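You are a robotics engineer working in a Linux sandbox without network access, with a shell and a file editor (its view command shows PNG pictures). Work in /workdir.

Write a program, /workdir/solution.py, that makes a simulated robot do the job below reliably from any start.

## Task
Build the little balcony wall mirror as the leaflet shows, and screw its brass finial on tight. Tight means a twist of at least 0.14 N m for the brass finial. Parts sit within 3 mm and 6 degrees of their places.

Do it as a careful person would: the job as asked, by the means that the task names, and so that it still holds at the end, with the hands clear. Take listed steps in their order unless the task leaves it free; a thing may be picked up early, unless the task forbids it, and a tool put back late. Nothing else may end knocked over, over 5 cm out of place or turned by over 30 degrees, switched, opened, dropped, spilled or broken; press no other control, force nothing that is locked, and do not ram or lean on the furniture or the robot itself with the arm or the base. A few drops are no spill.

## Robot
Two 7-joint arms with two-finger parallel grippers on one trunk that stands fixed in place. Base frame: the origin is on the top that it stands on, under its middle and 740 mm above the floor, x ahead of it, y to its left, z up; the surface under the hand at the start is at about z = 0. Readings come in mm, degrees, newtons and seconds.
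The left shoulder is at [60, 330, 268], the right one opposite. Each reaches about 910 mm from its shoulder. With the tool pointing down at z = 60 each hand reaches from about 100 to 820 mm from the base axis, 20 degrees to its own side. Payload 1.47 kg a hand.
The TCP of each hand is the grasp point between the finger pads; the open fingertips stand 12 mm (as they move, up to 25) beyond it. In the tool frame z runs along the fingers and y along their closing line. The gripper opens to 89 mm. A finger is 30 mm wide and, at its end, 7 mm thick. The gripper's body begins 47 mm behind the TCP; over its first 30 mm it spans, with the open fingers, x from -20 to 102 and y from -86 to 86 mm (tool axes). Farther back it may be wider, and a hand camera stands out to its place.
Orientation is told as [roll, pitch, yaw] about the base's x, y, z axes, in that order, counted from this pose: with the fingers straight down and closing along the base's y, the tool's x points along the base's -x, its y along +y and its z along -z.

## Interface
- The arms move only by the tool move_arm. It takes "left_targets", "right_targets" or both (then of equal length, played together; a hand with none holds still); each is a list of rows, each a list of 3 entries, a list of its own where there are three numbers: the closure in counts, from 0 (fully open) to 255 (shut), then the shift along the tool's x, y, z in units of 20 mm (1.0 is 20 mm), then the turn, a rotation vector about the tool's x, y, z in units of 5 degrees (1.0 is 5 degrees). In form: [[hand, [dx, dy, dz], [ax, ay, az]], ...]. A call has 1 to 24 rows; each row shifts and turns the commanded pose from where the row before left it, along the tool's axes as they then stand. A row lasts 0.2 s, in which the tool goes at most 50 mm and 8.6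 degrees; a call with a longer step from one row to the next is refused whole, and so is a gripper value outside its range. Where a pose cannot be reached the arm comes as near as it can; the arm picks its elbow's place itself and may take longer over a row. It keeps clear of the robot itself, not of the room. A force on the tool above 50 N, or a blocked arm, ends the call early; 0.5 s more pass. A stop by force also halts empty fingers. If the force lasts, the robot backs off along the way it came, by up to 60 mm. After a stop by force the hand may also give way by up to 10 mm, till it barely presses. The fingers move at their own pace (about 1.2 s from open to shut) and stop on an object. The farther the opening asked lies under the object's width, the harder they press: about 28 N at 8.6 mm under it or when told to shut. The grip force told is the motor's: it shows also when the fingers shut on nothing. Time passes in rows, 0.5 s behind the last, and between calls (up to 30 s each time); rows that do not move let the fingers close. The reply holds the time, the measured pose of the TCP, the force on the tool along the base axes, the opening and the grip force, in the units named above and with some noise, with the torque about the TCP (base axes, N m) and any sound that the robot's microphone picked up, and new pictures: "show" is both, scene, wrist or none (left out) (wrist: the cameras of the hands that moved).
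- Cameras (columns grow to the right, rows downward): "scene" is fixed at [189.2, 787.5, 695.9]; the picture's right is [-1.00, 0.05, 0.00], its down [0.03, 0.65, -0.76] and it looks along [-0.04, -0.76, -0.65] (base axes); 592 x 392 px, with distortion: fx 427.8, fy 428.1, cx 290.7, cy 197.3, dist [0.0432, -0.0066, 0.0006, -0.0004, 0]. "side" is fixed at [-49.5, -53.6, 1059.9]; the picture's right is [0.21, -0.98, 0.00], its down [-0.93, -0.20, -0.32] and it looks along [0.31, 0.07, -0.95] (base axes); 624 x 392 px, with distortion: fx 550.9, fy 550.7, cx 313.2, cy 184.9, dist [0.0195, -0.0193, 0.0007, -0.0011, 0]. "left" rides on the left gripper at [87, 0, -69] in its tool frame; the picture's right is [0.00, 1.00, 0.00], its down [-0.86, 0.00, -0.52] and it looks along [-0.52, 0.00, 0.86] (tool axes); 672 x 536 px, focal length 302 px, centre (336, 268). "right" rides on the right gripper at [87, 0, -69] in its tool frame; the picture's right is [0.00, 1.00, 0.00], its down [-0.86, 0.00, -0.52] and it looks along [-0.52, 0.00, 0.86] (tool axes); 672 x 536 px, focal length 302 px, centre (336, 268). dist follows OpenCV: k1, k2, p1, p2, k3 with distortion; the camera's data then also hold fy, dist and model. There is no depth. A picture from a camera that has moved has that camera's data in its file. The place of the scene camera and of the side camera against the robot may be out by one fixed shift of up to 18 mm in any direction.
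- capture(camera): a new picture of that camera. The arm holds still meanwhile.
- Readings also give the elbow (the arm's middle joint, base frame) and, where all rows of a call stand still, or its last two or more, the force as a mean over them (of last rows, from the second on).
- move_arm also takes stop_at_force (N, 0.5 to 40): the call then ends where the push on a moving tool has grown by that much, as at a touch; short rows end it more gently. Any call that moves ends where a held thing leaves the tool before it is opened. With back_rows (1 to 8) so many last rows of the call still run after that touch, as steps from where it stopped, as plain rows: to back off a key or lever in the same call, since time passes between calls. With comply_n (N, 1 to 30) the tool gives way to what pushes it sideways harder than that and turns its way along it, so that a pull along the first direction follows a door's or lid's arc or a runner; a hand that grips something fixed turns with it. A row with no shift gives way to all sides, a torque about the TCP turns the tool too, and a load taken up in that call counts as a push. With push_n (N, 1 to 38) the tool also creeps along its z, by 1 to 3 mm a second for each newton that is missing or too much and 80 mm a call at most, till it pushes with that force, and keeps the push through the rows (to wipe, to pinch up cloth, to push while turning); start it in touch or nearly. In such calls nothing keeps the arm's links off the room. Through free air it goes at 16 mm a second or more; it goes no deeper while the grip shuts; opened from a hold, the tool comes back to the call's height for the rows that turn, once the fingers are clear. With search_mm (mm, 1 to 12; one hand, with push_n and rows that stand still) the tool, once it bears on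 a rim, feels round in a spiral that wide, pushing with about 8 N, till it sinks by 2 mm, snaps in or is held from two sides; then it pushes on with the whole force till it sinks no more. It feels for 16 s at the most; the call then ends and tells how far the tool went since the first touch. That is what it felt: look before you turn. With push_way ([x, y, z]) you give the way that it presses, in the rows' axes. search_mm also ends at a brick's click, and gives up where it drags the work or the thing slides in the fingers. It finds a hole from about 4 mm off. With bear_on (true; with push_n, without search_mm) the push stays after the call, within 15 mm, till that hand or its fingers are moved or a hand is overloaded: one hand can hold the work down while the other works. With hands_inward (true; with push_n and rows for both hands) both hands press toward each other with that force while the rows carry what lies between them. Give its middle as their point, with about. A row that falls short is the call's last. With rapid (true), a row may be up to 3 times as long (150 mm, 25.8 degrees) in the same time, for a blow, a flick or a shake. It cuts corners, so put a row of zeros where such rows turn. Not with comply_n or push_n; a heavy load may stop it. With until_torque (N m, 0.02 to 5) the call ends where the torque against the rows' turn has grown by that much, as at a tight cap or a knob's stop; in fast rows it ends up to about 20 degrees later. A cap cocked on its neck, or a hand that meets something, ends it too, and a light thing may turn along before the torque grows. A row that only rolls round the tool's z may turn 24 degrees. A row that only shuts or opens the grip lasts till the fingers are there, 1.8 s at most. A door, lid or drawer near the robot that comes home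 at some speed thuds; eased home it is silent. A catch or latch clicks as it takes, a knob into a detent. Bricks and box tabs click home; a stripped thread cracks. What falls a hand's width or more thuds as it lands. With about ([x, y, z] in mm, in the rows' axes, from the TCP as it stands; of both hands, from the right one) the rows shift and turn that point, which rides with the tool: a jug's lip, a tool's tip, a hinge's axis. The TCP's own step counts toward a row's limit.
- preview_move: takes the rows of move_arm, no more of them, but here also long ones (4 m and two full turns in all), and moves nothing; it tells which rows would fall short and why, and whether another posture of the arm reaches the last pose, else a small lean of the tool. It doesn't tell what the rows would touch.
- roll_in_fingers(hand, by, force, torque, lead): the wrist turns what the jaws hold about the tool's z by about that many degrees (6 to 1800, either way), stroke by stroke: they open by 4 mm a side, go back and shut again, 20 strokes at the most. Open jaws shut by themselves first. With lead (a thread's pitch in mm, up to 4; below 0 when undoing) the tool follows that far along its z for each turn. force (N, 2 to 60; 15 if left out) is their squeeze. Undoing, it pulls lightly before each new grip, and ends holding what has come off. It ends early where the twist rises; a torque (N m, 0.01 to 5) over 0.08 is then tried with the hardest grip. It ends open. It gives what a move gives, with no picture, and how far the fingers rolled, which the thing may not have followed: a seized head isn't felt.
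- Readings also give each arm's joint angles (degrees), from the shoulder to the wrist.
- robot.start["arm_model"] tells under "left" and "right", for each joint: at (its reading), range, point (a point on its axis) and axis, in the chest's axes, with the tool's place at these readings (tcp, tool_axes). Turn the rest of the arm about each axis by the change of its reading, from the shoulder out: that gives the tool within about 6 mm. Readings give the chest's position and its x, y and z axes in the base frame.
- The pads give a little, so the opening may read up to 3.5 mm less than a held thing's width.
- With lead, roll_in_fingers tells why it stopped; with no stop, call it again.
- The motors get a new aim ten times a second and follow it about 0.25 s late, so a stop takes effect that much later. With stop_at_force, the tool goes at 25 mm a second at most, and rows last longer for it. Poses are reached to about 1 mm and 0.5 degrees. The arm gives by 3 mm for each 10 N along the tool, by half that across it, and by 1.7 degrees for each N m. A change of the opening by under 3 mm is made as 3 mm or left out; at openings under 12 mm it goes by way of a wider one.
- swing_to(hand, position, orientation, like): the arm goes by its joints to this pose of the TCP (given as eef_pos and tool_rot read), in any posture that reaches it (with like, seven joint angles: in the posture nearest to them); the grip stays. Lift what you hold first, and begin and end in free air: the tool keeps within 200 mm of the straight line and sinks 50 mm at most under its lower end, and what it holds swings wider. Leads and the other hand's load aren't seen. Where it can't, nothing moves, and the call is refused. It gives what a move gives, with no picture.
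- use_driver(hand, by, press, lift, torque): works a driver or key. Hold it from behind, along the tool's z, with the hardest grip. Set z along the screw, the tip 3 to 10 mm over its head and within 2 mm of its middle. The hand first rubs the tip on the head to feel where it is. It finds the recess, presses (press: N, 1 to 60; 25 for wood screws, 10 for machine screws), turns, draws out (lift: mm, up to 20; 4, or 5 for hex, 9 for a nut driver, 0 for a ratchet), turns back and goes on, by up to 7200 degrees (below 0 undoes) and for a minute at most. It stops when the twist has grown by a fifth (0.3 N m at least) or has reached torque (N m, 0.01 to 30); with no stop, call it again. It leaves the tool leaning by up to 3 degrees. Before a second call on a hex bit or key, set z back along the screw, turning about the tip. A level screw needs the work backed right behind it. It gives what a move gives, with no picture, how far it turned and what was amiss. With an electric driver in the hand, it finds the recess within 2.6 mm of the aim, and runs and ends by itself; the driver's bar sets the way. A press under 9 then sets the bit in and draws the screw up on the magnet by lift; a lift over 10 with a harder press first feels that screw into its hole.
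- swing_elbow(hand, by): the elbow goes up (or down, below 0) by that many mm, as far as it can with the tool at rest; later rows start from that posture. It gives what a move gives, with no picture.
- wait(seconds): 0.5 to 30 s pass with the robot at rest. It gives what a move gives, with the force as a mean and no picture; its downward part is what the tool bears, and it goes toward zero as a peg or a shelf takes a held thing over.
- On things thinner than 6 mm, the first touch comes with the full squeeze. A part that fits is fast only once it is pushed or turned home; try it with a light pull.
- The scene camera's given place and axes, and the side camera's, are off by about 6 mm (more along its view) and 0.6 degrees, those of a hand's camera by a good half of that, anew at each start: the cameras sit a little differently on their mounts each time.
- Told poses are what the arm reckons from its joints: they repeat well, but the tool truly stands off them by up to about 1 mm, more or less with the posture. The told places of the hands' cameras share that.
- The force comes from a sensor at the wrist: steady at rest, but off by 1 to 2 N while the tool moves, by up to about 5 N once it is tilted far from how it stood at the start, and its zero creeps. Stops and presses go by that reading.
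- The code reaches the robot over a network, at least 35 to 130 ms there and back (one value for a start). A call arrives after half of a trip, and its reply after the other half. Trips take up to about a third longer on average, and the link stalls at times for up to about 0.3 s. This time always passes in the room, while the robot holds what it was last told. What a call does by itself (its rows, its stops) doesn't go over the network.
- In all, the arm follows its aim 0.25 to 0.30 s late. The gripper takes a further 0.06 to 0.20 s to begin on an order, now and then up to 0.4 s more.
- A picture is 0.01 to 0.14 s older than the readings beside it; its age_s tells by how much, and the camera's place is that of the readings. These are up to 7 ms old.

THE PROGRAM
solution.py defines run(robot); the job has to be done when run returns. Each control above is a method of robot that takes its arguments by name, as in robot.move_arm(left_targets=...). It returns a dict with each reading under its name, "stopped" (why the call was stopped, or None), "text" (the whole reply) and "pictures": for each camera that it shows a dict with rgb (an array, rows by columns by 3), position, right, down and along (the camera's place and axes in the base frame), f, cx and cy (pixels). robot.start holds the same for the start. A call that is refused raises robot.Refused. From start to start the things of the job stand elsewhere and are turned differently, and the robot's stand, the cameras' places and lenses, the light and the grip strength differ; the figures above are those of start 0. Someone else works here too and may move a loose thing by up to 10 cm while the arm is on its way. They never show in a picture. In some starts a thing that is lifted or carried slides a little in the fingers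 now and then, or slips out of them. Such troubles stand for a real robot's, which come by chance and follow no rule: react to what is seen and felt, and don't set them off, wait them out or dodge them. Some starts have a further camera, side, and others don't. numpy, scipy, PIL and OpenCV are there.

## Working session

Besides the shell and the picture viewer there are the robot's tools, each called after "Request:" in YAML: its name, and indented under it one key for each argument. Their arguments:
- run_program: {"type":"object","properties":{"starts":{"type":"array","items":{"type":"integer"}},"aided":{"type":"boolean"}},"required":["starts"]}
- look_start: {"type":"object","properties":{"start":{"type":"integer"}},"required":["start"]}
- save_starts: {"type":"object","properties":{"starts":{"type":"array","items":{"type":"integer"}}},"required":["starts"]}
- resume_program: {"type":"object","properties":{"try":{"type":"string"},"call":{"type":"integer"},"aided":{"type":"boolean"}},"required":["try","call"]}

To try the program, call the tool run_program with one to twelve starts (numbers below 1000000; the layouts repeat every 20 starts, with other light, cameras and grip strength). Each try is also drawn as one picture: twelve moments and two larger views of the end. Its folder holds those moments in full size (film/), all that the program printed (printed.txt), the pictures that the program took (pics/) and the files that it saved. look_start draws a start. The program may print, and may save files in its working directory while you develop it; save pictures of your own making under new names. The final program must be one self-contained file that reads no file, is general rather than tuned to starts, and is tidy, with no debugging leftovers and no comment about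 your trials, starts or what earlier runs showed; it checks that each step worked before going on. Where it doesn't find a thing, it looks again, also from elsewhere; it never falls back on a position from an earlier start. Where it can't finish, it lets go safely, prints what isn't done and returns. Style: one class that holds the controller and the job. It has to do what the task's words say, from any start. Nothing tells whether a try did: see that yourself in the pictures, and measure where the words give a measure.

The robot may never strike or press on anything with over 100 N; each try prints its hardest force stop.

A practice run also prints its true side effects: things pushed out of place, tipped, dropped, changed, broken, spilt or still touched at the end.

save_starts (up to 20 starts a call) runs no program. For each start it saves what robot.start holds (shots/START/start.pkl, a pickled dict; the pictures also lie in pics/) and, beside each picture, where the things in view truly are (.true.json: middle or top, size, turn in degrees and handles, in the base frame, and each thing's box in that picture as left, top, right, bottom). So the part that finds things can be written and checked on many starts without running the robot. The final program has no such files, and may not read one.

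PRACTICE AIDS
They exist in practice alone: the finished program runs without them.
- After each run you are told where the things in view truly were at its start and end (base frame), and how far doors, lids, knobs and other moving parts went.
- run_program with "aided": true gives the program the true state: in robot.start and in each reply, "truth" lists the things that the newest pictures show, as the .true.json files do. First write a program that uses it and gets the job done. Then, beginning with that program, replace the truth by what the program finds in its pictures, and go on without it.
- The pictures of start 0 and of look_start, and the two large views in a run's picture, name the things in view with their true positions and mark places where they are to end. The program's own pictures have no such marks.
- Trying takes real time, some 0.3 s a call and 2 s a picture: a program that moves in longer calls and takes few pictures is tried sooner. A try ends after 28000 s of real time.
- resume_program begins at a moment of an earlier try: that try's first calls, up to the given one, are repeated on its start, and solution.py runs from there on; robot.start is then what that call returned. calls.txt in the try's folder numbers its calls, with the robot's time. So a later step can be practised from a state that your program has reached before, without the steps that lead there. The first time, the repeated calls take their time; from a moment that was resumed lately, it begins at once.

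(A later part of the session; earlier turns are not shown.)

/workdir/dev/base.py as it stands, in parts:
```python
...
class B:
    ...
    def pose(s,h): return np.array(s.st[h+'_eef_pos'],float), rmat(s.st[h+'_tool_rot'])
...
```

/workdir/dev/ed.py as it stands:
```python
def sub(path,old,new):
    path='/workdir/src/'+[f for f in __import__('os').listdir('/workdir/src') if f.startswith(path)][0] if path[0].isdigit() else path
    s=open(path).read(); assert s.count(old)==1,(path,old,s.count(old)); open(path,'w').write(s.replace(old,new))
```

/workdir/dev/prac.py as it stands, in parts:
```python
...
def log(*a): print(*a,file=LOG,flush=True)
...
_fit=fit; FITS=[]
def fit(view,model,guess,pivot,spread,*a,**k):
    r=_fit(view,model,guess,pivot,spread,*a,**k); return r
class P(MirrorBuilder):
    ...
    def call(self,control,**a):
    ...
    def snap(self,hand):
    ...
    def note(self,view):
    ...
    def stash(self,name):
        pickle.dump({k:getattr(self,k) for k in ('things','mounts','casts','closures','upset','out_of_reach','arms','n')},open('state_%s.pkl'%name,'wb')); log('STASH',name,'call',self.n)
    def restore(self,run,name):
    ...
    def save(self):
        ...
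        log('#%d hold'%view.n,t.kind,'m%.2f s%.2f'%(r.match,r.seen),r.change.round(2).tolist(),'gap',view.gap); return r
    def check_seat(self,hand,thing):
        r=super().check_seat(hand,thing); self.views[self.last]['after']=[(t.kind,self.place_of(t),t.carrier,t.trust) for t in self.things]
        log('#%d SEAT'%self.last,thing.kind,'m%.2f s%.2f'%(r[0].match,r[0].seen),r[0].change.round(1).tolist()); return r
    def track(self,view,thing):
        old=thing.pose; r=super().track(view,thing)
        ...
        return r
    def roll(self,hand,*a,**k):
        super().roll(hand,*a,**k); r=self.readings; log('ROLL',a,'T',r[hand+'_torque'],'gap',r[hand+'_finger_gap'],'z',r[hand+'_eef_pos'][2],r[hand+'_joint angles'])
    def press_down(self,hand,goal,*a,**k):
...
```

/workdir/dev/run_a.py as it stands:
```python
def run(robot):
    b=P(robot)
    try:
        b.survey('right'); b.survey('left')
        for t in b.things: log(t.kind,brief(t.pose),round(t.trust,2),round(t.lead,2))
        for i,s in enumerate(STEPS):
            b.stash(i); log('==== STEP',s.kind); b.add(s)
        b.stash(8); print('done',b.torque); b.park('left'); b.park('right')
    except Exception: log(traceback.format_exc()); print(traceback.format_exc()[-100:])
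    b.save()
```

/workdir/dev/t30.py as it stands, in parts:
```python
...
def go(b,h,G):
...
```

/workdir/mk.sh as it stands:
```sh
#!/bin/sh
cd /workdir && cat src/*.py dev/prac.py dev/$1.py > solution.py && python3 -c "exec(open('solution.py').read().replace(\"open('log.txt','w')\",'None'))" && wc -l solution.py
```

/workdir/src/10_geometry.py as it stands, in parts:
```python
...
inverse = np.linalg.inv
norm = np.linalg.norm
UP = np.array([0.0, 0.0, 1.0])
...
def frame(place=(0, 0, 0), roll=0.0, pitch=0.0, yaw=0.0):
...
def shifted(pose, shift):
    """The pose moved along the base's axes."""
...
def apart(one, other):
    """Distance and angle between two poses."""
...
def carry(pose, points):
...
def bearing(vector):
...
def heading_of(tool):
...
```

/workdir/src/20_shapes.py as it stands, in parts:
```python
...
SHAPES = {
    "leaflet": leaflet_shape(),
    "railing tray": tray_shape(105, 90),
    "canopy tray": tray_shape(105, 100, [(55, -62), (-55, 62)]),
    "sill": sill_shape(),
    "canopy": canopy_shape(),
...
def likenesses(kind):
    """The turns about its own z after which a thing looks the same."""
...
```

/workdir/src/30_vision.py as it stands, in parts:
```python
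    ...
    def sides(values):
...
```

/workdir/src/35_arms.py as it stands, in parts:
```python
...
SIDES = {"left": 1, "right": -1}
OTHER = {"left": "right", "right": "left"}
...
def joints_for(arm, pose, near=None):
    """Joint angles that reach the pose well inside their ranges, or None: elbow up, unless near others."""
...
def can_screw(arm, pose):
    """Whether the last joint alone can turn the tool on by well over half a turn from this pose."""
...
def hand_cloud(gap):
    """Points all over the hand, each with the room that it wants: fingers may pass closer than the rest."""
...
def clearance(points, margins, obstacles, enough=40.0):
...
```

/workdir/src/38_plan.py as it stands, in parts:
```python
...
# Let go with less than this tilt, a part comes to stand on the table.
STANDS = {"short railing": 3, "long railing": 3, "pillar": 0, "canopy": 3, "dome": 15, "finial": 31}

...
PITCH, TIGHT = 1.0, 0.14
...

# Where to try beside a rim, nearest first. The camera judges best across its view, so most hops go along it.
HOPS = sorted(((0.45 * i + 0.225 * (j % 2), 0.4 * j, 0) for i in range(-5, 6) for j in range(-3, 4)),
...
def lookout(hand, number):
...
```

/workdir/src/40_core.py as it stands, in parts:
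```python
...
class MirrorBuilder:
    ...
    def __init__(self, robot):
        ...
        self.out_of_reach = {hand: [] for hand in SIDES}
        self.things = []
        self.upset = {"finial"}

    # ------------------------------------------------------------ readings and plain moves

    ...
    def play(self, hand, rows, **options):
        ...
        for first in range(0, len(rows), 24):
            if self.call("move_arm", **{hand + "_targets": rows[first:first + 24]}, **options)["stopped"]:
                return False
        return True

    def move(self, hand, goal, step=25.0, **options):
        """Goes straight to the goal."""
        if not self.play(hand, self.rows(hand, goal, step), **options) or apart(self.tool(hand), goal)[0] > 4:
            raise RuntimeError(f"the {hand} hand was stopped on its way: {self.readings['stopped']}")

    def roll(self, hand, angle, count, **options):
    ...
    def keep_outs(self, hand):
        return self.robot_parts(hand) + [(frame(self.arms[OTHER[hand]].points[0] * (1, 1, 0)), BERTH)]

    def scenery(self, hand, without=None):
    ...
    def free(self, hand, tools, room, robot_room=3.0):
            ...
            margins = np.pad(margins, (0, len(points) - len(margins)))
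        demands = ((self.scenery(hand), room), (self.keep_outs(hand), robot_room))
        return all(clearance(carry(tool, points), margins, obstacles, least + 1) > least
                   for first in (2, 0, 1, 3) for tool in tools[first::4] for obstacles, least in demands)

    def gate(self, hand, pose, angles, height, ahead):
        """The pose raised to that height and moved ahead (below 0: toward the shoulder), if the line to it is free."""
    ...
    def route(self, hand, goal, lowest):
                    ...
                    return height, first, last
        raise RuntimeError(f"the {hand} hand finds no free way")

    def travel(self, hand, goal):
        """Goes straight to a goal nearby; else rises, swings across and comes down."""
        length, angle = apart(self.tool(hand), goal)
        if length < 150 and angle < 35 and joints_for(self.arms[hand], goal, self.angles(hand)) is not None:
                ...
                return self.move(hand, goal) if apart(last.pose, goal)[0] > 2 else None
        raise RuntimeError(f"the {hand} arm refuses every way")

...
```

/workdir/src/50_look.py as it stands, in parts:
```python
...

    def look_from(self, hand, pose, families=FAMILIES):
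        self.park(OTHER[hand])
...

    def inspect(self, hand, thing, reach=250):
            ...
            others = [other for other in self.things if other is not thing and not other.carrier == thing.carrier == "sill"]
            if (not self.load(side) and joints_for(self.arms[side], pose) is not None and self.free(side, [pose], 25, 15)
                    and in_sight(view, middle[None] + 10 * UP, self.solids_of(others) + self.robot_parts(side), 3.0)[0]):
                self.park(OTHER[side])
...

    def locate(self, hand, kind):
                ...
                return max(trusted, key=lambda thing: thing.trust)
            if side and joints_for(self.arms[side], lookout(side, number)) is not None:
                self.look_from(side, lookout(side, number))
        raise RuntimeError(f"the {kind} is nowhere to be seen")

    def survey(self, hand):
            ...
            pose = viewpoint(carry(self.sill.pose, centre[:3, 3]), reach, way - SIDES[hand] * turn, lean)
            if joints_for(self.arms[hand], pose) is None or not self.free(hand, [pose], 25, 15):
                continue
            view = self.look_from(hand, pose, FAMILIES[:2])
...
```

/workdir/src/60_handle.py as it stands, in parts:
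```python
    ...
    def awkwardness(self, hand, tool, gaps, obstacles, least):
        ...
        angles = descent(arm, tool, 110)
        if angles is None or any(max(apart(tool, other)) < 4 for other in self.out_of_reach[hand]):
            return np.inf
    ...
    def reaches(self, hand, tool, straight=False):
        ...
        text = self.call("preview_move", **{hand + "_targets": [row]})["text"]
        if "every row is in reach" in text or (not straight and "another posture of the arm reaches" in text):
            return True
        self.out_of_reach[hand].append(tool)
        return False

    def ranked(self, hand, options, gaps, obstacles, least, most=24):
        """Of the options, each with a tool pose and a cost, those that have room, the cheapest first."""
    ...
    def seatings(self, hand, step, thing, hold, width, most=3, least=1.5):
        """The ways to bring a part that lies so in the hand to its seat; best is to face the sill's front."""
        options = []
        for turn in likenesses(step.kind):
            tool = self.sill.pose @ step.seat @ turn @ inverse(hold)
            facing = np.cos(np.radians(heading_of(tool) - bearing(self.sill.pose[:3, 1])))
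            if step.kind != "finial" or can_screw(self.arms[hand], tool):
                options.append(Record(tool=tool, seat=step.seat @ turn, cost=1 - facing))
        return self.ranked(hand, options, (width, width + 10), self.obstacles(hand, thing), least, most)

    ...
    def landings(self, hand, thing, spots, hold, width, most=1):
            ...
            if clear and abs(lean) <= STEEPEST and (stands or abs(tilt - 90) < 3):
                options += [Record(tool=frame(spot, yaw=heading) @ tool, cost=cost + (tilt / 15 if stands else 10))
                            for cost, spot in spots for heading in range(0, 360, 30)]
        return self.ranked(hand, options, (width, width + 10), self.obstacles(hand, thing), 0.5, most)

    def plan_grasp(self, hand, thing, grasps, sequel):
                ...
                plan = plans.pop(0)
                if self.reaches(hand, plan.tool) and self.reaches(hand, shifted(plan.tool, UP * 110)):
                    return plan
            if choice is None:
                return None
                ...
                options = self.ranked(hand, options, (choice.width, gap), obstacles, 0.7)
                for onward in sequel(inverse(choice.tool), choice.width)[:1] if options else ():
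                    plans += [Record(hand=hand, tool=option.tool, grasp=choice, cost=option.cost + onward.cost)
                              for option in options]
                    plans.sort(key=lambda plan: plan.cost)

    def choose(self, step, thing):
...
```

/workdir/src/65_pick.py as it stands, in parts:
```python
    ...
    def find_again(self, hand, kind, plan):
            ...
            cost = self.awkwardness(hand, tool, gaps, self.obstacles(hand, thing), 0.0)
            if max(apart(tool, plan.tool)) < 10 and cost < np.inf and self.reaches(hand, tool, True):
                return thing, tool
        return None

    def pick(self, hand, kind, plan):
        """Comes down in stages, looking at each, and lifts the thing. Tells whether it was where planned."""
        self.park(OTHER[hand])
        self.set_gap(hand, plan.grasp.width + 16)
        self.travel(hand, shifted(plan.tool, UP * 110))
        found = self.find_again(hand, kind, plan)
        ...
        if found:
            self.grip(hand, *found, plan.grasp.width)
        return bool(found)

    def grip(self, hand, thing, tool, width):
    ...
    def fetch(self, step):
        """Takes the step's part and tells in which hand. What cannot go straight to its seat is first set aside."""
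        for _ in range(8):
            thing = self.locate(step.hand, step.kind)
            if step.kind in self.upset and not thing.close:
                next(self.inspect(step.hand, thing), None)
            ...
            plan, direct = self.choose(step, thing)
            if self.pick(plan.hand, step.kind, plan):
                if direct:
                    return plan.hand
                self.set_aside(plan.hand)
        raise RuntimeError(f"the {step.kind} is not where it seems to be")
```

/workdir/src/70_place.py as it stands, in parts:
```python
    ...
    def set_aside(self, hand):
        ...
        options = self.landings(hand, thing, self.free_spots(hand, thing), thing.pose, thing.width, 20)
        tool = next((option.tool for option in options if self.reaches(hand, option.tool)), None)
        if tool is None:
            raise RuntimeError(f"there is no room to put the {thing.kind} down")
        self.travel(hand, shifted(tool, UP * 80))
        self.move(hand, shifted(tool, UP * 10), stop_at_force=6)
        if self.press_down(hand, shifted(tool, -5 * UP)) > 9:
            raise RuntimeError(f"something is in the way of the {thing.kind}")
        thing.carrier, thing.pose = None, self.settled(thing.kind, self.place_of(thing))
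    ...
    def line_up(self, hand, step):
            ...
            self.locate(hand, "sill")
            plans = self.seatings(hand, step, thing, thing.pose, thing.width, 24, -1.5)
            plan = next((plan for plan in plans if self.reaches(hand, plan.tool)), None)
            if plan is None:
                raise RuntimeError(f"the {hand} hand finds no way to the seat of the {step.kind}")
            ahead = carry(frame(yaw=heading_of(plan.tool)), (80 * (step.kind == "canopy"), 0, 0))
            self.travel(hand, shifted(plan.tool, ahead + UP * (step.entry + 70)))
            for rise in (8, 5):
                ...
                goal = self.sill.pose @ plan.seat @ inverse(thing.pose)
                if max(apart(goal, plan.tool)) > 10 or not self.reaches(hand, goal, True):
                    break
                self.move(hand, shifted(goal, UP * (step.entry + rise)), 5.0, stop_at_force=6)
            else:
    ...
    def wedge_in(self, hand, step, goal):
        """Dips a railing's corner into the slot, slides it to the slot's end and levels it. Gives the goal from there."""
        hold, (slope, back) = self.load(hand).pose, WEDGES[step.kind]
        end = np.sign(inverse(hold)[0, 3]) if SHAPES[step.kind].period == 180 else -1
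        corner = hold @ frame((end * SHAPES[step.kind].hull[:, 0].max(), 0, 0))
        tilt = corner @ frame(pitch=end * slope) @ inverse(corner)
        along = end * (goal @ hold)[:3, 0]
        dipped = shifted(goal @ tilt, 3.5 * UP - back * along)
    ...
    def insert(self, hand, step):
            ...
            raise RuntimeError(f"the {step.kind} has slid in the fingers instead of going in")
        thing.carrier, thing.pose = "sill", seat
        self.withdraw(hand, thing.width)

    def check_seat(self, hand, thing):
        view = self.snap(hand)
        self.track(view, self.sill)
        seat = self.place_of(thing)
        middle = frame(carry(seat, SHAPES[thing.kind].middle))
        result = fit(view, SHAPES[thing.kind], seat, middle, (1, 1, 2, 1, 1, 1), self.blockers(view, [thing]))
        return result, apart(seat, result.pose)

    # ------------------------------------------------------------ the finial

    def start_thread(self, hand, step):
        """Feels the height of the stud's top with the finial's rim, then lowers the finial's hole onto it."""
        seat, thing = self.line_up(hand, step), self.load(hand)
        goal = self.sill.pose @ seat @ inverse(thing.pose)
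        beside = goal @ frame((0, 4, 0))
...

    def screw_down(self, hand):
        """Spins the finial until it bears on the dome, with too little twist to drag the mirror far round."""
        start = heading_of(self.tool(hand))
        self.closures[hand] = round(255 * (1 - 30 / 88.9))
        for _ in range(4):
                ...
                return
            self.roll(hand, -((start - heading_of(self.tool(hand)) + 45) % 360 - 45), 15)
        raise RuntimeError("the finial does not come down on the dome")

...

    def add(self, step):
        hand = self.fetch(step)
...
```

```bash
cd /workdir; cp -r src src_027; cat > /tmp/e1.py <<'E'
exec(open('/workdir/dev/ed.py').read())
sub('38','"pillar": 0, "canopy": 3','"pillar": 2, "canopy": 3')
sub('38','''# Where to try beside a rim''','''
def wedge(kind, hold):
    """The tool's move that tips a held part about the corner which is to enter first, and the way to that corner."""
    end = np.sign(inverse(hold)[0, 3]) if SHAPES[kind].period == 180 else -1
    corner = hold @ frame((end * SHAPES[kind].hull[:, 0].max(), 0, 0))
    return corner @ frame(pitch=end * WEDGES.get(kind, (0, 0))[0]) @ inverse(corner), end


# Where to try beside a rim''')
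sub('40','''        self.things = []
''','''        self.aim = None
        self.things = []
''')
sub('40','''            if self.call("move_arm", **{hand + "_targets": rows[first:first + 24]}, **options)["stopped"]:
                return False
        return True
''','''            reply = self.call("move_arm", **{hand + "_targets": rows[first:first + 24]}, **options)
            if "out of reach" in reply["text"]:
                raise self.dead_end(hand, "falls short")
            if reply["stopped"]:
                return False
        return True
''')
sub('40','''        """Goes straight to the goal."""
        if not self.play(hand, self.rows(hand, goal, step), **options) or apart(self.tool(hand), goal)[0] > 4:
            raise RuntimeError(f"the {hand} hand was stopped on its way: {self.readings['stopped']}")
''','''        """Goes straight to the goal. After a push the arm's own aim may be off, so it gets a second go."""
        for _ in range(2):
            if self.play(hand, self.rows(hand, goal, step), **options) and apart(self.tool(hand), goal)[0] < 3:
                return
            if self.readings["stopped"]:
                break
        raise RuntimeError(f"the {hand} hand was stopped on its way: {self.readings['stopped']}")

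    def dead_end(self, hand, what):
        """The setback of not getting there; the pose that the hand was bound for is not tried again."""
        self.out_of_reach[hand].append((self.aim, 8))
        return RuntimeError(f"the {hand} hand {what}")

    def barred(self, hand, tool):
        return any(max(apart(tool, pose)) < radius for pose, radius in self.out_of_reach[hand])
''')
sub('40','''        return self.robot_parts(hand) + [(frame(self.arms[OTHER[hand]].points[0] * (1, 1, 0)), BERTH)]
''','''        return [(frame(self.arms[OTHER[hand]].points[0] * (1, 1, 0)), BERTH)] + self.robot_parts(hand)
''')
sub('40','''        demands = ((self.scenery(hand), room), (self.keep_outs(hand), robot_room))
        return all(clearance(carry(tool, points), margins, obstacles, least + 1) > least
                   for first in (2, 0, 1, 3) for tool in tools[first::4] for obstacles, least in demands)
''','''        demands = ((self.scenery(hand), room), (self.keep_outs(hand), robot_room))
        return clearance(np.array(tools)[:, :3, 3], 45, self.keep_outs(hand)[:1]) > robot_room and all(
            clearance(carry(tool, points), margins, obstacles, least + 1) > least
            for first in (2, 0, 1, 3) for tool in tools[first::4] for obstacles, least in demands)
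''')
sub('40','''        raise RuntimeError(f"the {hand} hand finds no free way")''','''        raise self.dead_end(hand, "finds no free way")''')
sub('40','''    def travel(self, hand, goal):
        """Goes straight to a goal nearby; else rises, swings across and comes down."""
''','''    def travel(self, hand, aim, offset=(0, 0, 0)):
        """Goes to the aim, or that far off it: straight if that is near; else rises, swings across and comes down."""
        self.aim, goal = aim, shifted(aim, offset)
''')
sub('40','''        raise RuntimeError(f"the {hand} arm refuses every way")''','''        raise self.dead_end(hand, "is refused every way")''')
sub('60','''any(max(apart(tool, other)) < 4 for other in self.out_of_reach[hand])''','''self.barred(hand, tool)''')
sub('60','''self.out_of_reach[hand].append(tool)''','''self.out_of_reach[hand].append((tool, 4))''')
sub('60','''        options = []
        for turn in likenesses(step.kind):
            tool = self.sill.pose @ step.seat @ turn @ inverse(hold)
            facing = np.cos(np.radians(heading_of(tool) - bearing(self.sill.pose[:3, 1])))
            if step.kind != "finial" or can_screw(self.arms[hand], tool):
                options.append(Record(tool=tool, seat=step.seat @ turn, cost=1 - facing))
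''','''        options, (points, margins) = [], hand_cloud(width)
        for turn in likenesses(step.kind):
            tool = self.sill.pose @ step.seat @ turn @ inverse(hold)
            facing = np.cos(np.radians(heading_of(tool) - bearing(self.sill.pose[:3, 1])))
            tipped = tool @ wedge(step.kind, hold)[0]
            if step.kind in WEDGES and clearance(carry(tipped, points), margins, self.keep_outs(hand), 5) < least:
                continue
            if step.kind != "finial" or can_screw(self.arms[hand], tool):
                options.append(Record(tool=tool, via=tipped, seat=step.seat @ turn, cost=1 - facing))
''')
sub('60','''                options += [Record(tool=frame(spot, yaw=heading) @ tool, cost=cost + (tilt / 15 if stands else 10))
                            for cost, spot in spots for heading in range(0, 360, 30)]
''','''                options += [Record(tool=frame(spot, yaw=heading) @ tool, via=frame(spot + UP * 80, yaw=heading) @ tool,
                                   cost=cost + (tilt / 15 if stands else 10))
                            for cost, spot in spots for heading in range(0, 360, 30)]
''')
sub('60','''    def ranked(self''','''    def first_in_reach(self, hand, options):
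        """The first option that the robot itself says it can reach, and also the pose on the way there."""
        for option in options:
            if not self.barred(hand, option.tool) and self.reaches(hand, option.tool) and self.reaches(hand, option.via):
                return option
            self.out_of_reach[hand].append((option.tool, 4))
        return None

    def ranked(self''')
sub('60','''        if "every row is in reach" in text or (not straight and "another posture of the arm reaches" in text):
            return True
        self.out_of_reach[hand].append((tool, 4))
        return False
''','''        return "every row is in reach" in text or (not straight and "another posture of the arm reaches" in text)
''')
sub('60','''                if self.reaches(hand, plan.tool) and self.reaches(hand, shifted(plan.tool, UP * 110)):
                    return plan
''','''                if self.first_in_reach(hand, plan.sequels) and self.first_in_reach(hand, [plan]):
                    return plan
''')
sub('60','''                for onward in sequel(inverse(choice.tool), choice.width)[:1] if options else ():
                    plans += [Record(hand=hand, tool=option.tool, grasp=choice, cost=option.cost + onward.cost)
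                              for option in options]
                    plans.sort(key=lambda plan: plan.cost)
''','''                sequels = sequel(inverse(choice.tool), choice.width) if options else []
                plans += [Record(hand=hand, tool=option.tool, via=shifted(option.tool, UP * 110), grasp=choice,
                                 sequels=sequels, cost=option.cost + sequels[0].cost) for option in options if sequels]
                plans.sort(key=lambda plan: plan.cost)
''')
sub('65','''            if max(apart(tool, plan.tool)) < 10 and cost < np.inf and self.reaches(hand, tool, True):
                return thing, tool
        return None
''','''            if max(apart(tool, plan.tool)) < 10 and cost < np.inf:
                if not self.reaches(hand, tool, True):
                    raise self.dead_end(hand, f"cannot come down to the {kind}")
                return thing, tool
        return None
''')
sub('65','''    def pick(self, hand, kind, plan):
        """Comes down in stages, looking at each, and lifts the thing. Tells whether it was where planned."""
''','''    def pick(self, hand, kind, plan, tries):
        """Comes down in stages, looking at each, and lifts the thing if it is where planned."""
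''')
sub('65','''self.travel(hand, shifted(plan.tool, UP * 110))''','''self.travel(hand, plan.tool, UP * 110)''')
sub('65','''            self.grip(hand, *found, plan.grasp.width)
        return bool(found)
''','''            found[0].tries = tries
            self.grip(hand, *found, plan.grasp.width)
''')
sub('65','''        """Takes the step's part and tells in which hand. What cannot go straight to its seat is first set aside."""
        for _ in range(8):
            thing = self.locate(step.hand, step.kind)
''','''        """Takes the step's part and tells in which hand. With one hold it gets two tries at its seat, or none."""
        for _ in range(10):
            for hand in filter(self.load, SIDES):
                self.load(hand).tries -= 1
                if self.load(hand).tries >= 0:
                    return hand
                self.set_aside(hand)
            thing = self.locate(step.hand, step.kind)
''')
sub('65','''            if self.pick(plan.hand, step.kind, plan):
                if direct:
                    return plan.hand
                self.set_aside(plan.hand)
''','''            self.pick(plan.hand, step.kind, plan, 2 if direct else 0)
''')
sub('70','''        tool = next((option.tool for option in options if self.reaches(hand, option.tool)), None)
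        if tool is None:
            raise RuntimeError(f"there is no room to put the {thing.kind} down")
        self.travel(hand, shifted(tool, UP * 80))
        self.move(hand, shifted(tool, UP * 10), stop_at_force=6)
        if self.press_down(hand, shifted(tool, -5 * UP)) > 9:
''','''        plan = self.first_in_reach(hand, options)
        if plan is None:
            thing.tries = 1
            raise RuntimeError(f"there is no room to put the {thing.kind} down")
        self.travel(hand, plan.tool, UP * 80)
        self.move(hand, shifted(plan.tool, UP * 20), stop_at_force=6)
        if self.press_down(hand, shifted(plan.tool, -5 * UP)) > 15:
''')
sub('70','''            plans = self.seatings(hand, step, thing, thing.pose, thing.width, 24, -1.5)
            plan = next((plan for plan in plans if self.reaches(hand, plan.tool)), None)
''','''            plan = self.first_in_reach(hand, self.seatings(hand, step, thing, thing.pose, thing.width, 24, -1.5))
''')
sub('70','''self.travel(hand, shifted(plan.tool, ahead + UP * (step.entry + 70)))''','''self.travel(hand, plan.tool, ahead + UP * (step.entry + 70))''')
sub('70','''                if max(apart(goal, plan.tool)) > 10 or not self.reaches(hand, goal, True):
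                    break
''','''                if max(apart(goal, plan.tool)) > 10:
                    break
                if not self.reaches(hand, goal @ wedge(step.kind, thing.pose)[0], True):
                    raise self.dead_end(hand, f"cannot come down to the seat of the {step.kind}")
''')
sub('70','''        hold, (slope, back) = self.load(hand).pose, WEDGES[step.kind]
        end = np.sign(inverse(hold)[0, 3]) if SHAPES[step.kind].period == 180 else -1
        corner = hold @ frame((end * SHAPES[step.kind].hull[:, 0].max(), 0, 0))
        tilt = corner @ frame(pitch=end * slope) @ inverse(corner)
''','''        hold, back = self.load(hand).pose, WEDGES[step.kind][1]
        tilt, end = wedge(step.kind, hold)
''')
sub('70','''        thing.carrier, thing.pose = "sill", seat
        self.withdraw(hand, thing.width)

    def check_seat(self, hand, thing):
        view = self.snap(hand)
        self.track(view, self.sill)
        seat = self.place_of(thing)
        middle = frame(carry(seat, SHAPES[thing.kind].middle))
        result = fit(view, SHAPES[thing.kind], seat, middle, (1, 1, 2, 1, 1, 1), self.blockers(view, [thing]))
        return result, apart(seat, result.pose)
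''','''        thing.carrier, thing.pose = "sill", seat
        self.withdraw(hand, thing.width)

    def shows_seated(self, view, thing):
        self.track(view, self.sill)
        seat = self.place_of(thing)
        middle = frame(carry(seat, SHAPES[thing.kind].middle))
        result = fit(view, SHAPES[thing.kind], seat, middle, (1, 1, 2, 1, 1, 1), self.blockers(view, [thing]))
        return result.seen > 0.4 and result.match > 0.4 and norm(result.change[:3]) < 3 and norm(result.change[3:6]) < 5

    def check_seat(self, hand, thing):
        """Makes sure of the part from where the hand is, or else from other sides."""
        views = itertools.chain([self.snap(hand)], itertools.islice(self.inspect(hand, thing), 3))
        if not any(self.shows_seated(view, thing) for view in views):
            self.lose(thing)
            raise RuntimeError(f"the {thing.kind} is not in its seat")
''')
s=open('/workdir/src/70_place.py').read(); s=s[:s.index('    def add(self, step):')]
s+='''    def fasten(self, hand):
        """Screws the finial down and tight; where the fingers slip before that, they take a new grip."""
        start = heading_of(self.tool(hand))
        for _ in range(3):
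            self.screw_down(hand, start)
            if self.tighten(hand) >= TIGHT + 0.02:
                return self.withdraw(hand, 24)
            self.set_gap(hand, 30)
            self.roll_back(hand, start)
        raise RuntimeError("the finial does not get tight")

'''
open('/workdir/src/70_place.py','w').write(s)
sub('70','''    def screw_down(self, hand):
        """Spins the finial until it bears on the dome, with too little twist to drag the mirror far round."""
        start = heading_of(self.tool(hand))
''','''    def roll_back(self, hand, heading):
        self.roll(hand, 45 - (heading - heading_of(self.tool(hand)) + 45) % 360, 15)

    def screw_down(self, hand, start):
        """Spins the finial until it bears on the dome, with too little twist to drag the mirror far round."""
''')
sub('70','''            self.roll(hand, -((start - heading_of(self.tool(hand)) + 45) % 360 - 45), 15)
''','''            self.roll_back(hand, start)
''')
open('/workdir/src/80_job.py','w').write('''    # ------------------------------------------------------------ the whole job

    def add(self, step):
        """Does one of the leaflet's steps, or after a setback what remains of it."""
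        built = [thing for thing in self.things if thing.carrier == "sill"]
        if len(built) > self.steps_done:
            hand, thing = step.hand, min(built, key=lambda thing: apart(thing.pose, step.seat)[0])
        else:
            hand = self.fetch(step)
            thing = self.load(hand)
            if step.kind == "finial":
                self.start_thread(hand, step)
                self.fasten(hand)
            else:
                self.insert(hand, step)
        self.check_seat(hand, thing)
        self.steps_done += 1

    def lose(self, thing):
        """Forgets where the thing is, and that it was upright."""
        self.things = [other for other in self.things if other is not thing]
        self.upset.add(thing.kind)

    def recover(self):
        """After a setback the hands rise clear; what they should not hold they let go first."""
        for hand in SIDES:
            thing = self.load(hand)
            if thing and self.gap(hand) < thing.width - 4:
                self.lose(thing)
            if not self.load(hand) and self.closures[hand] == 255:
                self.set_gap(hand, self.gap(hand) + 12)
            rise = min(80, 300 - self.tool(hand)[2, 3])
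            if rise > 0:
                self.call("move_arm", **{hand + "_targets": self.rows(hand, shifted(self.tool(hand), UP * rise), 5)},
                          stop_at_force=10)

    def persist(self, action, *arguments, tries=8):
        """Tries the action till it works, and tells whether it did."""
        for _ in range(tries):
            try:
                action(*arguments)
                return True
            except (RuntimeError, self.robot.Refused) as setback:
                print(f"Setback: {setback}.")
                self.recover()
        return False

    def build(self):
        if all(self.persist(self.survey, hand, tries=3) for hand in ("right", "left")):
            all(self.persist(self.add, step) for step in STEPS)
        for hand in SIDES:
            if self.load(hand):
                self.persist(self.set_aside, hand, tries=3)
            self.persist(self.park, hand, tries=3)
        if self.steps_done < len(STEPS):
            print("Not done:", ", ".join(step.kind for step in STEPS[self.steps_done:]))
        else:
            print("The mirror is built and its finial is tight.")


''')
sub('40','''        self.upset = {"finial"}
''','''        self.upset = {"finial"}
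        self.steps_done = 0
''')
sub('50','''            if (not self.load(side) and joints_for(self.arms[side], pose) is not None and self.free(side, [pose], 25, 15)
''','''            if (not self.load(side) and self.can_look_from(side, pose)
''')
sub('50','''    def look_from(self''','''    def can_look_from(self, hand, pose):
        return (not self.barred(hand, pose) and joints_for(self.arms[hand], pose) is not None
                and self.free(hand, [pose], 25, 15))

    def look_from(self''')
sub('50','''            if side and joints_for(self.arms[side], lookout(side, number)) is not None:
                self.look_from(side, lookout(side, number))
''','''            if number == 3:
                self.upset.add(kind)
            if side and not self.barred(side, lookout(side, number)):
                self.look_from(side, lookout(side, number))
''')
sub('50','''            if joints_for(self.arms[hand], pose) is None or not self.free(hand, [pose], 25, 15):
''','''            if not self.can_look_from(hand, pose):
''')
# practice wrapper
p='/workdir/dev/prac.py'; s=open(p).read()
a=s.index('    def check_seat'); b=s.index('    def track')
s=s[:a]+'''    def shows_seated(self,view,thing):
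        r=super().shows_seated(view,thing); self.note(view); f=FITS[-1]
        log('#%d SEAT'%view.n,thing.kind,r,'m%.2f s%.2f'%(f.match,f.seen),f.change.round(1).tolist()); return r
    def add(self,step):
        i=[j for j,x in enumerate(STEPS) if x is step][0]
        if i not in self.stashed: self.stash(i); self.stashed=self.stashed+(i,)
        log('==== STEP',i,step.kind,'t%.0f'%self.readings['time']); super().add(step)
    stashed=()
    def recover(self):
        log('SETBACK #%d'%self.n,traceback.format_exc().strip().split('\\n')[-1],'|',' '.join(f.name for f in traceback.extract_tb(__import__('sys').exc_info()[2])[1:])); super().recover()
    def tighten(self,hand):
        r=super().tighten(hand); log('TORQUE %.2f'%r); return r
'''+s[b:]
s=s.replace("r=_fit(view,model,guess,pivot,spread,*a,**k); return r","r=_fit(view,model,guess,pivot,spread,*a,**k); FITS[:]=[r]; return r")
s=s.replace("'arms','n')","'arms','n','steps_done')")
s=s.replace("log('ROLL',a,'T',r[hand+'_torque'],'gap',r[hand+'_finger_gap'],'z',r[hand+'_eef_pos'][2],r[hand+'_joint angles'])","log('ROLL %.0f'%a[0],'Tz',r[hand+'_torque'][2],'gap',r[hand+'_finger_gap'],'z',r[hand+'_eef_pos'][2],'j7',r[hand+'_joint angles'][6],'grip',r[hand+'_gripper_force'])")
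open(p,'w').write(s)
open('/workdir/dev/run_a.py','w').write('''def run(robot):
    b=P(robot)
    try: b.build()
    except Exception: log(traceback.format_exc()); print('CRASH',traceback.format_exc()[-200:])
    b.save()
''')
E
python3 /tmp/e1.py && ./mk.sh run_a; cat dev/t30.py; cat dev/lib2.py | head -60
```

```text
1721 solution.py
# offline: plan + route for all steps
exec(open('/workdir/dev/t18.py').read().split("if __name__")[0])
def put(b,h,P,j=None):
    j=joints_for(b.arms[h],P) if j is None else j
    b.readings[h+'_eef_pos']=P[:3,3]; b.readings[h+'_tool_rot']=Rotation.from_matrix((P@FINGERS_DOWN)[:3,:3]).as_euler('xyz',degrees=True); b.readings[h+'_joint angles']=j
def go(b,h,G):
    t0=time.time()
    try: z,f,l=b.route(h,G,0)
    except RuntimeError:
        why=[]
        for z in (200,300,400,500):
            f,l=b.gate(h,b.tool(h),b.angles(h),z,0),b.gate(h,G,None,z,0)
            if not(f and l): why.append((z,bool(f),bool(l),joints_for(b.arms[h],shifted(G,UP*max(0,z-G[2,3]))) is not None)); continue
            T=[arm_at(b.arms[h],a)[0] for a in np.linspace(f.joints,l.joints,40)]; pts,m=hand_cloud(round(b.gap(h)))
            cl=[min(clearance(carry(t,pts),m,[o]) for t in T) for o in b.obstacles(h)]; why.append((z,int(np.argmin(cl)),len(cl),round(min(cl))))
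        print('   NOWAY',h,b.tool(h)[:3,3],b.angles(h),G[:3,3],round(heading_of(G)),joints_for(b.arms[h],G),why)
        put(b,h,G); return 'NOWAY'
    a=f.pose[0,3]-b.tool(h)[0,3]; put(b,h,G,joints_for(b.arms[h],G,l.joints))
    return ('(%d+%.0f+%.0f)'%(z,a,l.pose[0,3]-G[0,3]) if a>1 or l.pose[0,3]-G[0,3]>1 or z>330 else '')+('!%.0fs'%(time.time()-t0) if time.time()-t0>5 else '')
for s in map(int,sys.argv[1].split(',')):
    b=layout(s); out=[]; T0=time.time(); notes=[]
    def park(h):
        P=tool_pose((PARK[0],SIDES[h]*PARK[1],PARK[2]),180)
        if apart(b.tool(h),P)[0]>10: r=go(b,h,P); 'NOWAY' in r and notes.append('parkNOWAY')
    b.park=park
    for i,st in enumerate(STEPS):
        th=b.loose(st.kind)[0]; o=''
        for rep in range(3):
            try: p,direct=b.choose(st,th); h=p.hand
            except RuntimeError as e: o+='FAIL'; break
            park(OTHER[h]); b.readings[h+'_finger_gap']=p.grasp.width+16
            o+='%s%s%.0f'%(h[0],'' if direct else '*',p.cost)+go(b,h,shifted(p.tool,UP*110))
            hold=inverse(p.grasp.tool); th.carrier=h; old=th.pose; th.pose=hold; b.readings[h+'_finger_gap']=p.grasp.width; put(b,h,shifted(p.tool,UP*75),joints_for(b.arms[h],shifted(p.tool,UP*75),b.angles(h)))
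            L=(b.seatings(h,st,th,hold,p.grasp.width,24,-1.5) if direct else b.landings(h,th,b.free_spots(h,th),hold,p.grasp.width,20))[0]
            o+='>'+go(b,h,shifted(L.tool,UP*(st.entry+70 if direct else 80)))+' '
            if direct: break
            th.carrier=None; th.pose=b.settled(th.kind,L.tool@hold)
        out.append(o); th.carrier='sill'; th.pose=st.seat
    print(s,'|'.join(out),notes,'%.0fs'%(time.time()-T0),flush=True)
import glob,pickle,sys,time
exec(compile(''.join(open(f).read() for f in sorted(glob.glob('/workdir/src/*.py'))),'all_src','exec'))
exec('def overlay'+open('/workdir/dev/lib.py').read().split('def overlay')[1].split('def loadview')[0])
np.set_printoptions(precision=2,suppress=True,linewidth=170)
def runviews(run,only=None):
    run=glob.glob('/workdir/runs/'+run)[0]
    V=pickle.load(open(run+'/views.pkl','rb')); out={}
    F=sorted((f for f in glob.glob(run+'/pics/*.png') if not f.split('/')[-1].startswith('000')),key=lambda f:int(f.split('/')[-1].split('_')[0]))
    if len(F)!=len(V): print('count mismatch',len(F),len(V))
    for (n,d),f in zip(V.items(),F[-len(V):] if len(F)>len(V) else F):
        if only is not None and n not in only: continue
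        im=cv2.imread(f)
        if im is None: continue
        rgb=im[...,::-1]
        out[n]=Record(**d,rgb=rgb,n=n,image=cv2.GaussianBlur(np.float32(rgb*d['gains']),(0,0),0.6),run=run.split('/')[-1])
    return out
def builder(v,state='before'):
    st=pickle.load(open('/workdir/shots/0/start.pkl','rb'))
    b=MirrorBuilder(Record(start=st)); b.readings.update(getattr(v,'readings',{}))
    if not hasattr(v,'readings'):
        o=OTHER[v.hand]; b.readings[o+'_eef_pos']=[300,SIDES[o]*480,440]; b.readings[o+'_joint angles']=joints_for(b.arms[o],tool_pose((300,SIDES[o]*480,440),180))
    if state:
        L=getattr(v,state,v.before)
        sill=[p for k,p,c,t in L if k=='sill']
        for k,p,c,t in L:
            b.things.append(Record(kind=k,pose=inverse(v.tool)@p if c in SIDES else inverse(sill[0])@p if c else p,carrier=c,trust=t,lead=0.0))
    return b
def show(b,v,things,size=(480,400),label='',**k):
    return overlay(v,[(b.shape_of(t.kind),b.place_of(t),b.blockers(v,[t])) for t in things],size,label,**k)
```

```bash
cd /workdir; cat > /tmp/e2.py <<'E'
exec(open('/workdir/dev/ed.py').read())
sub('80','''        self.check_seat(hand, thing)
        self.steps_done += 1
''','''        self.check_seat(hand, thing)
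        if step.kind == "finial" and self.twist < TIGHT:
            raise RuntimeError("the finial is not tight")
        self.steps_done += 1
''')
sub('70','''            if self.tighten(hand) >= TIGHT + 0.02:
''','''            self.twist = self.tighten(hand)
            if self.twist >= TIGHT + 0.02:
''')
sub('40','''        self.steps_done = 0
''','''        self.steps_done = 0
        self.twist = 0.0
''')
E
python3 /tmp/e2.py && ./mk.sh run_a; (timeout 500 python3 dev/t30.py 9,16,5 &  timeout 500 python3 dev/t30.py 8,14,0; wait)
```

```text
1725 solution.py
9 l4> |l5> |l5> |l2> |l2> |r2> |l20> |l*25> l*14> l8>  [] 51s
8 l7> |l*9> l4> |l6> |l6> |l4> |r2> |l5> |r*28> r*17> r7>  [] 67s
16 l6> |l*8> l6> |l5> |l2> |l2> |r3> |r15> |r*30> l*18> l9>  [] 71s
14 l4> |l*8> l4> |l5> |l3> |l4> |r1> |l7> |l*24> l*15> l7>  [] 62s
0 l5> |l6> |l6> |l2> |l2> |r2> |r6> |r*28> r*15> r8>  [] 33s
5 l5> |l*7> l4> |l6> |l3> |l3> |r2> |r14> |l11>  [] 59s
```

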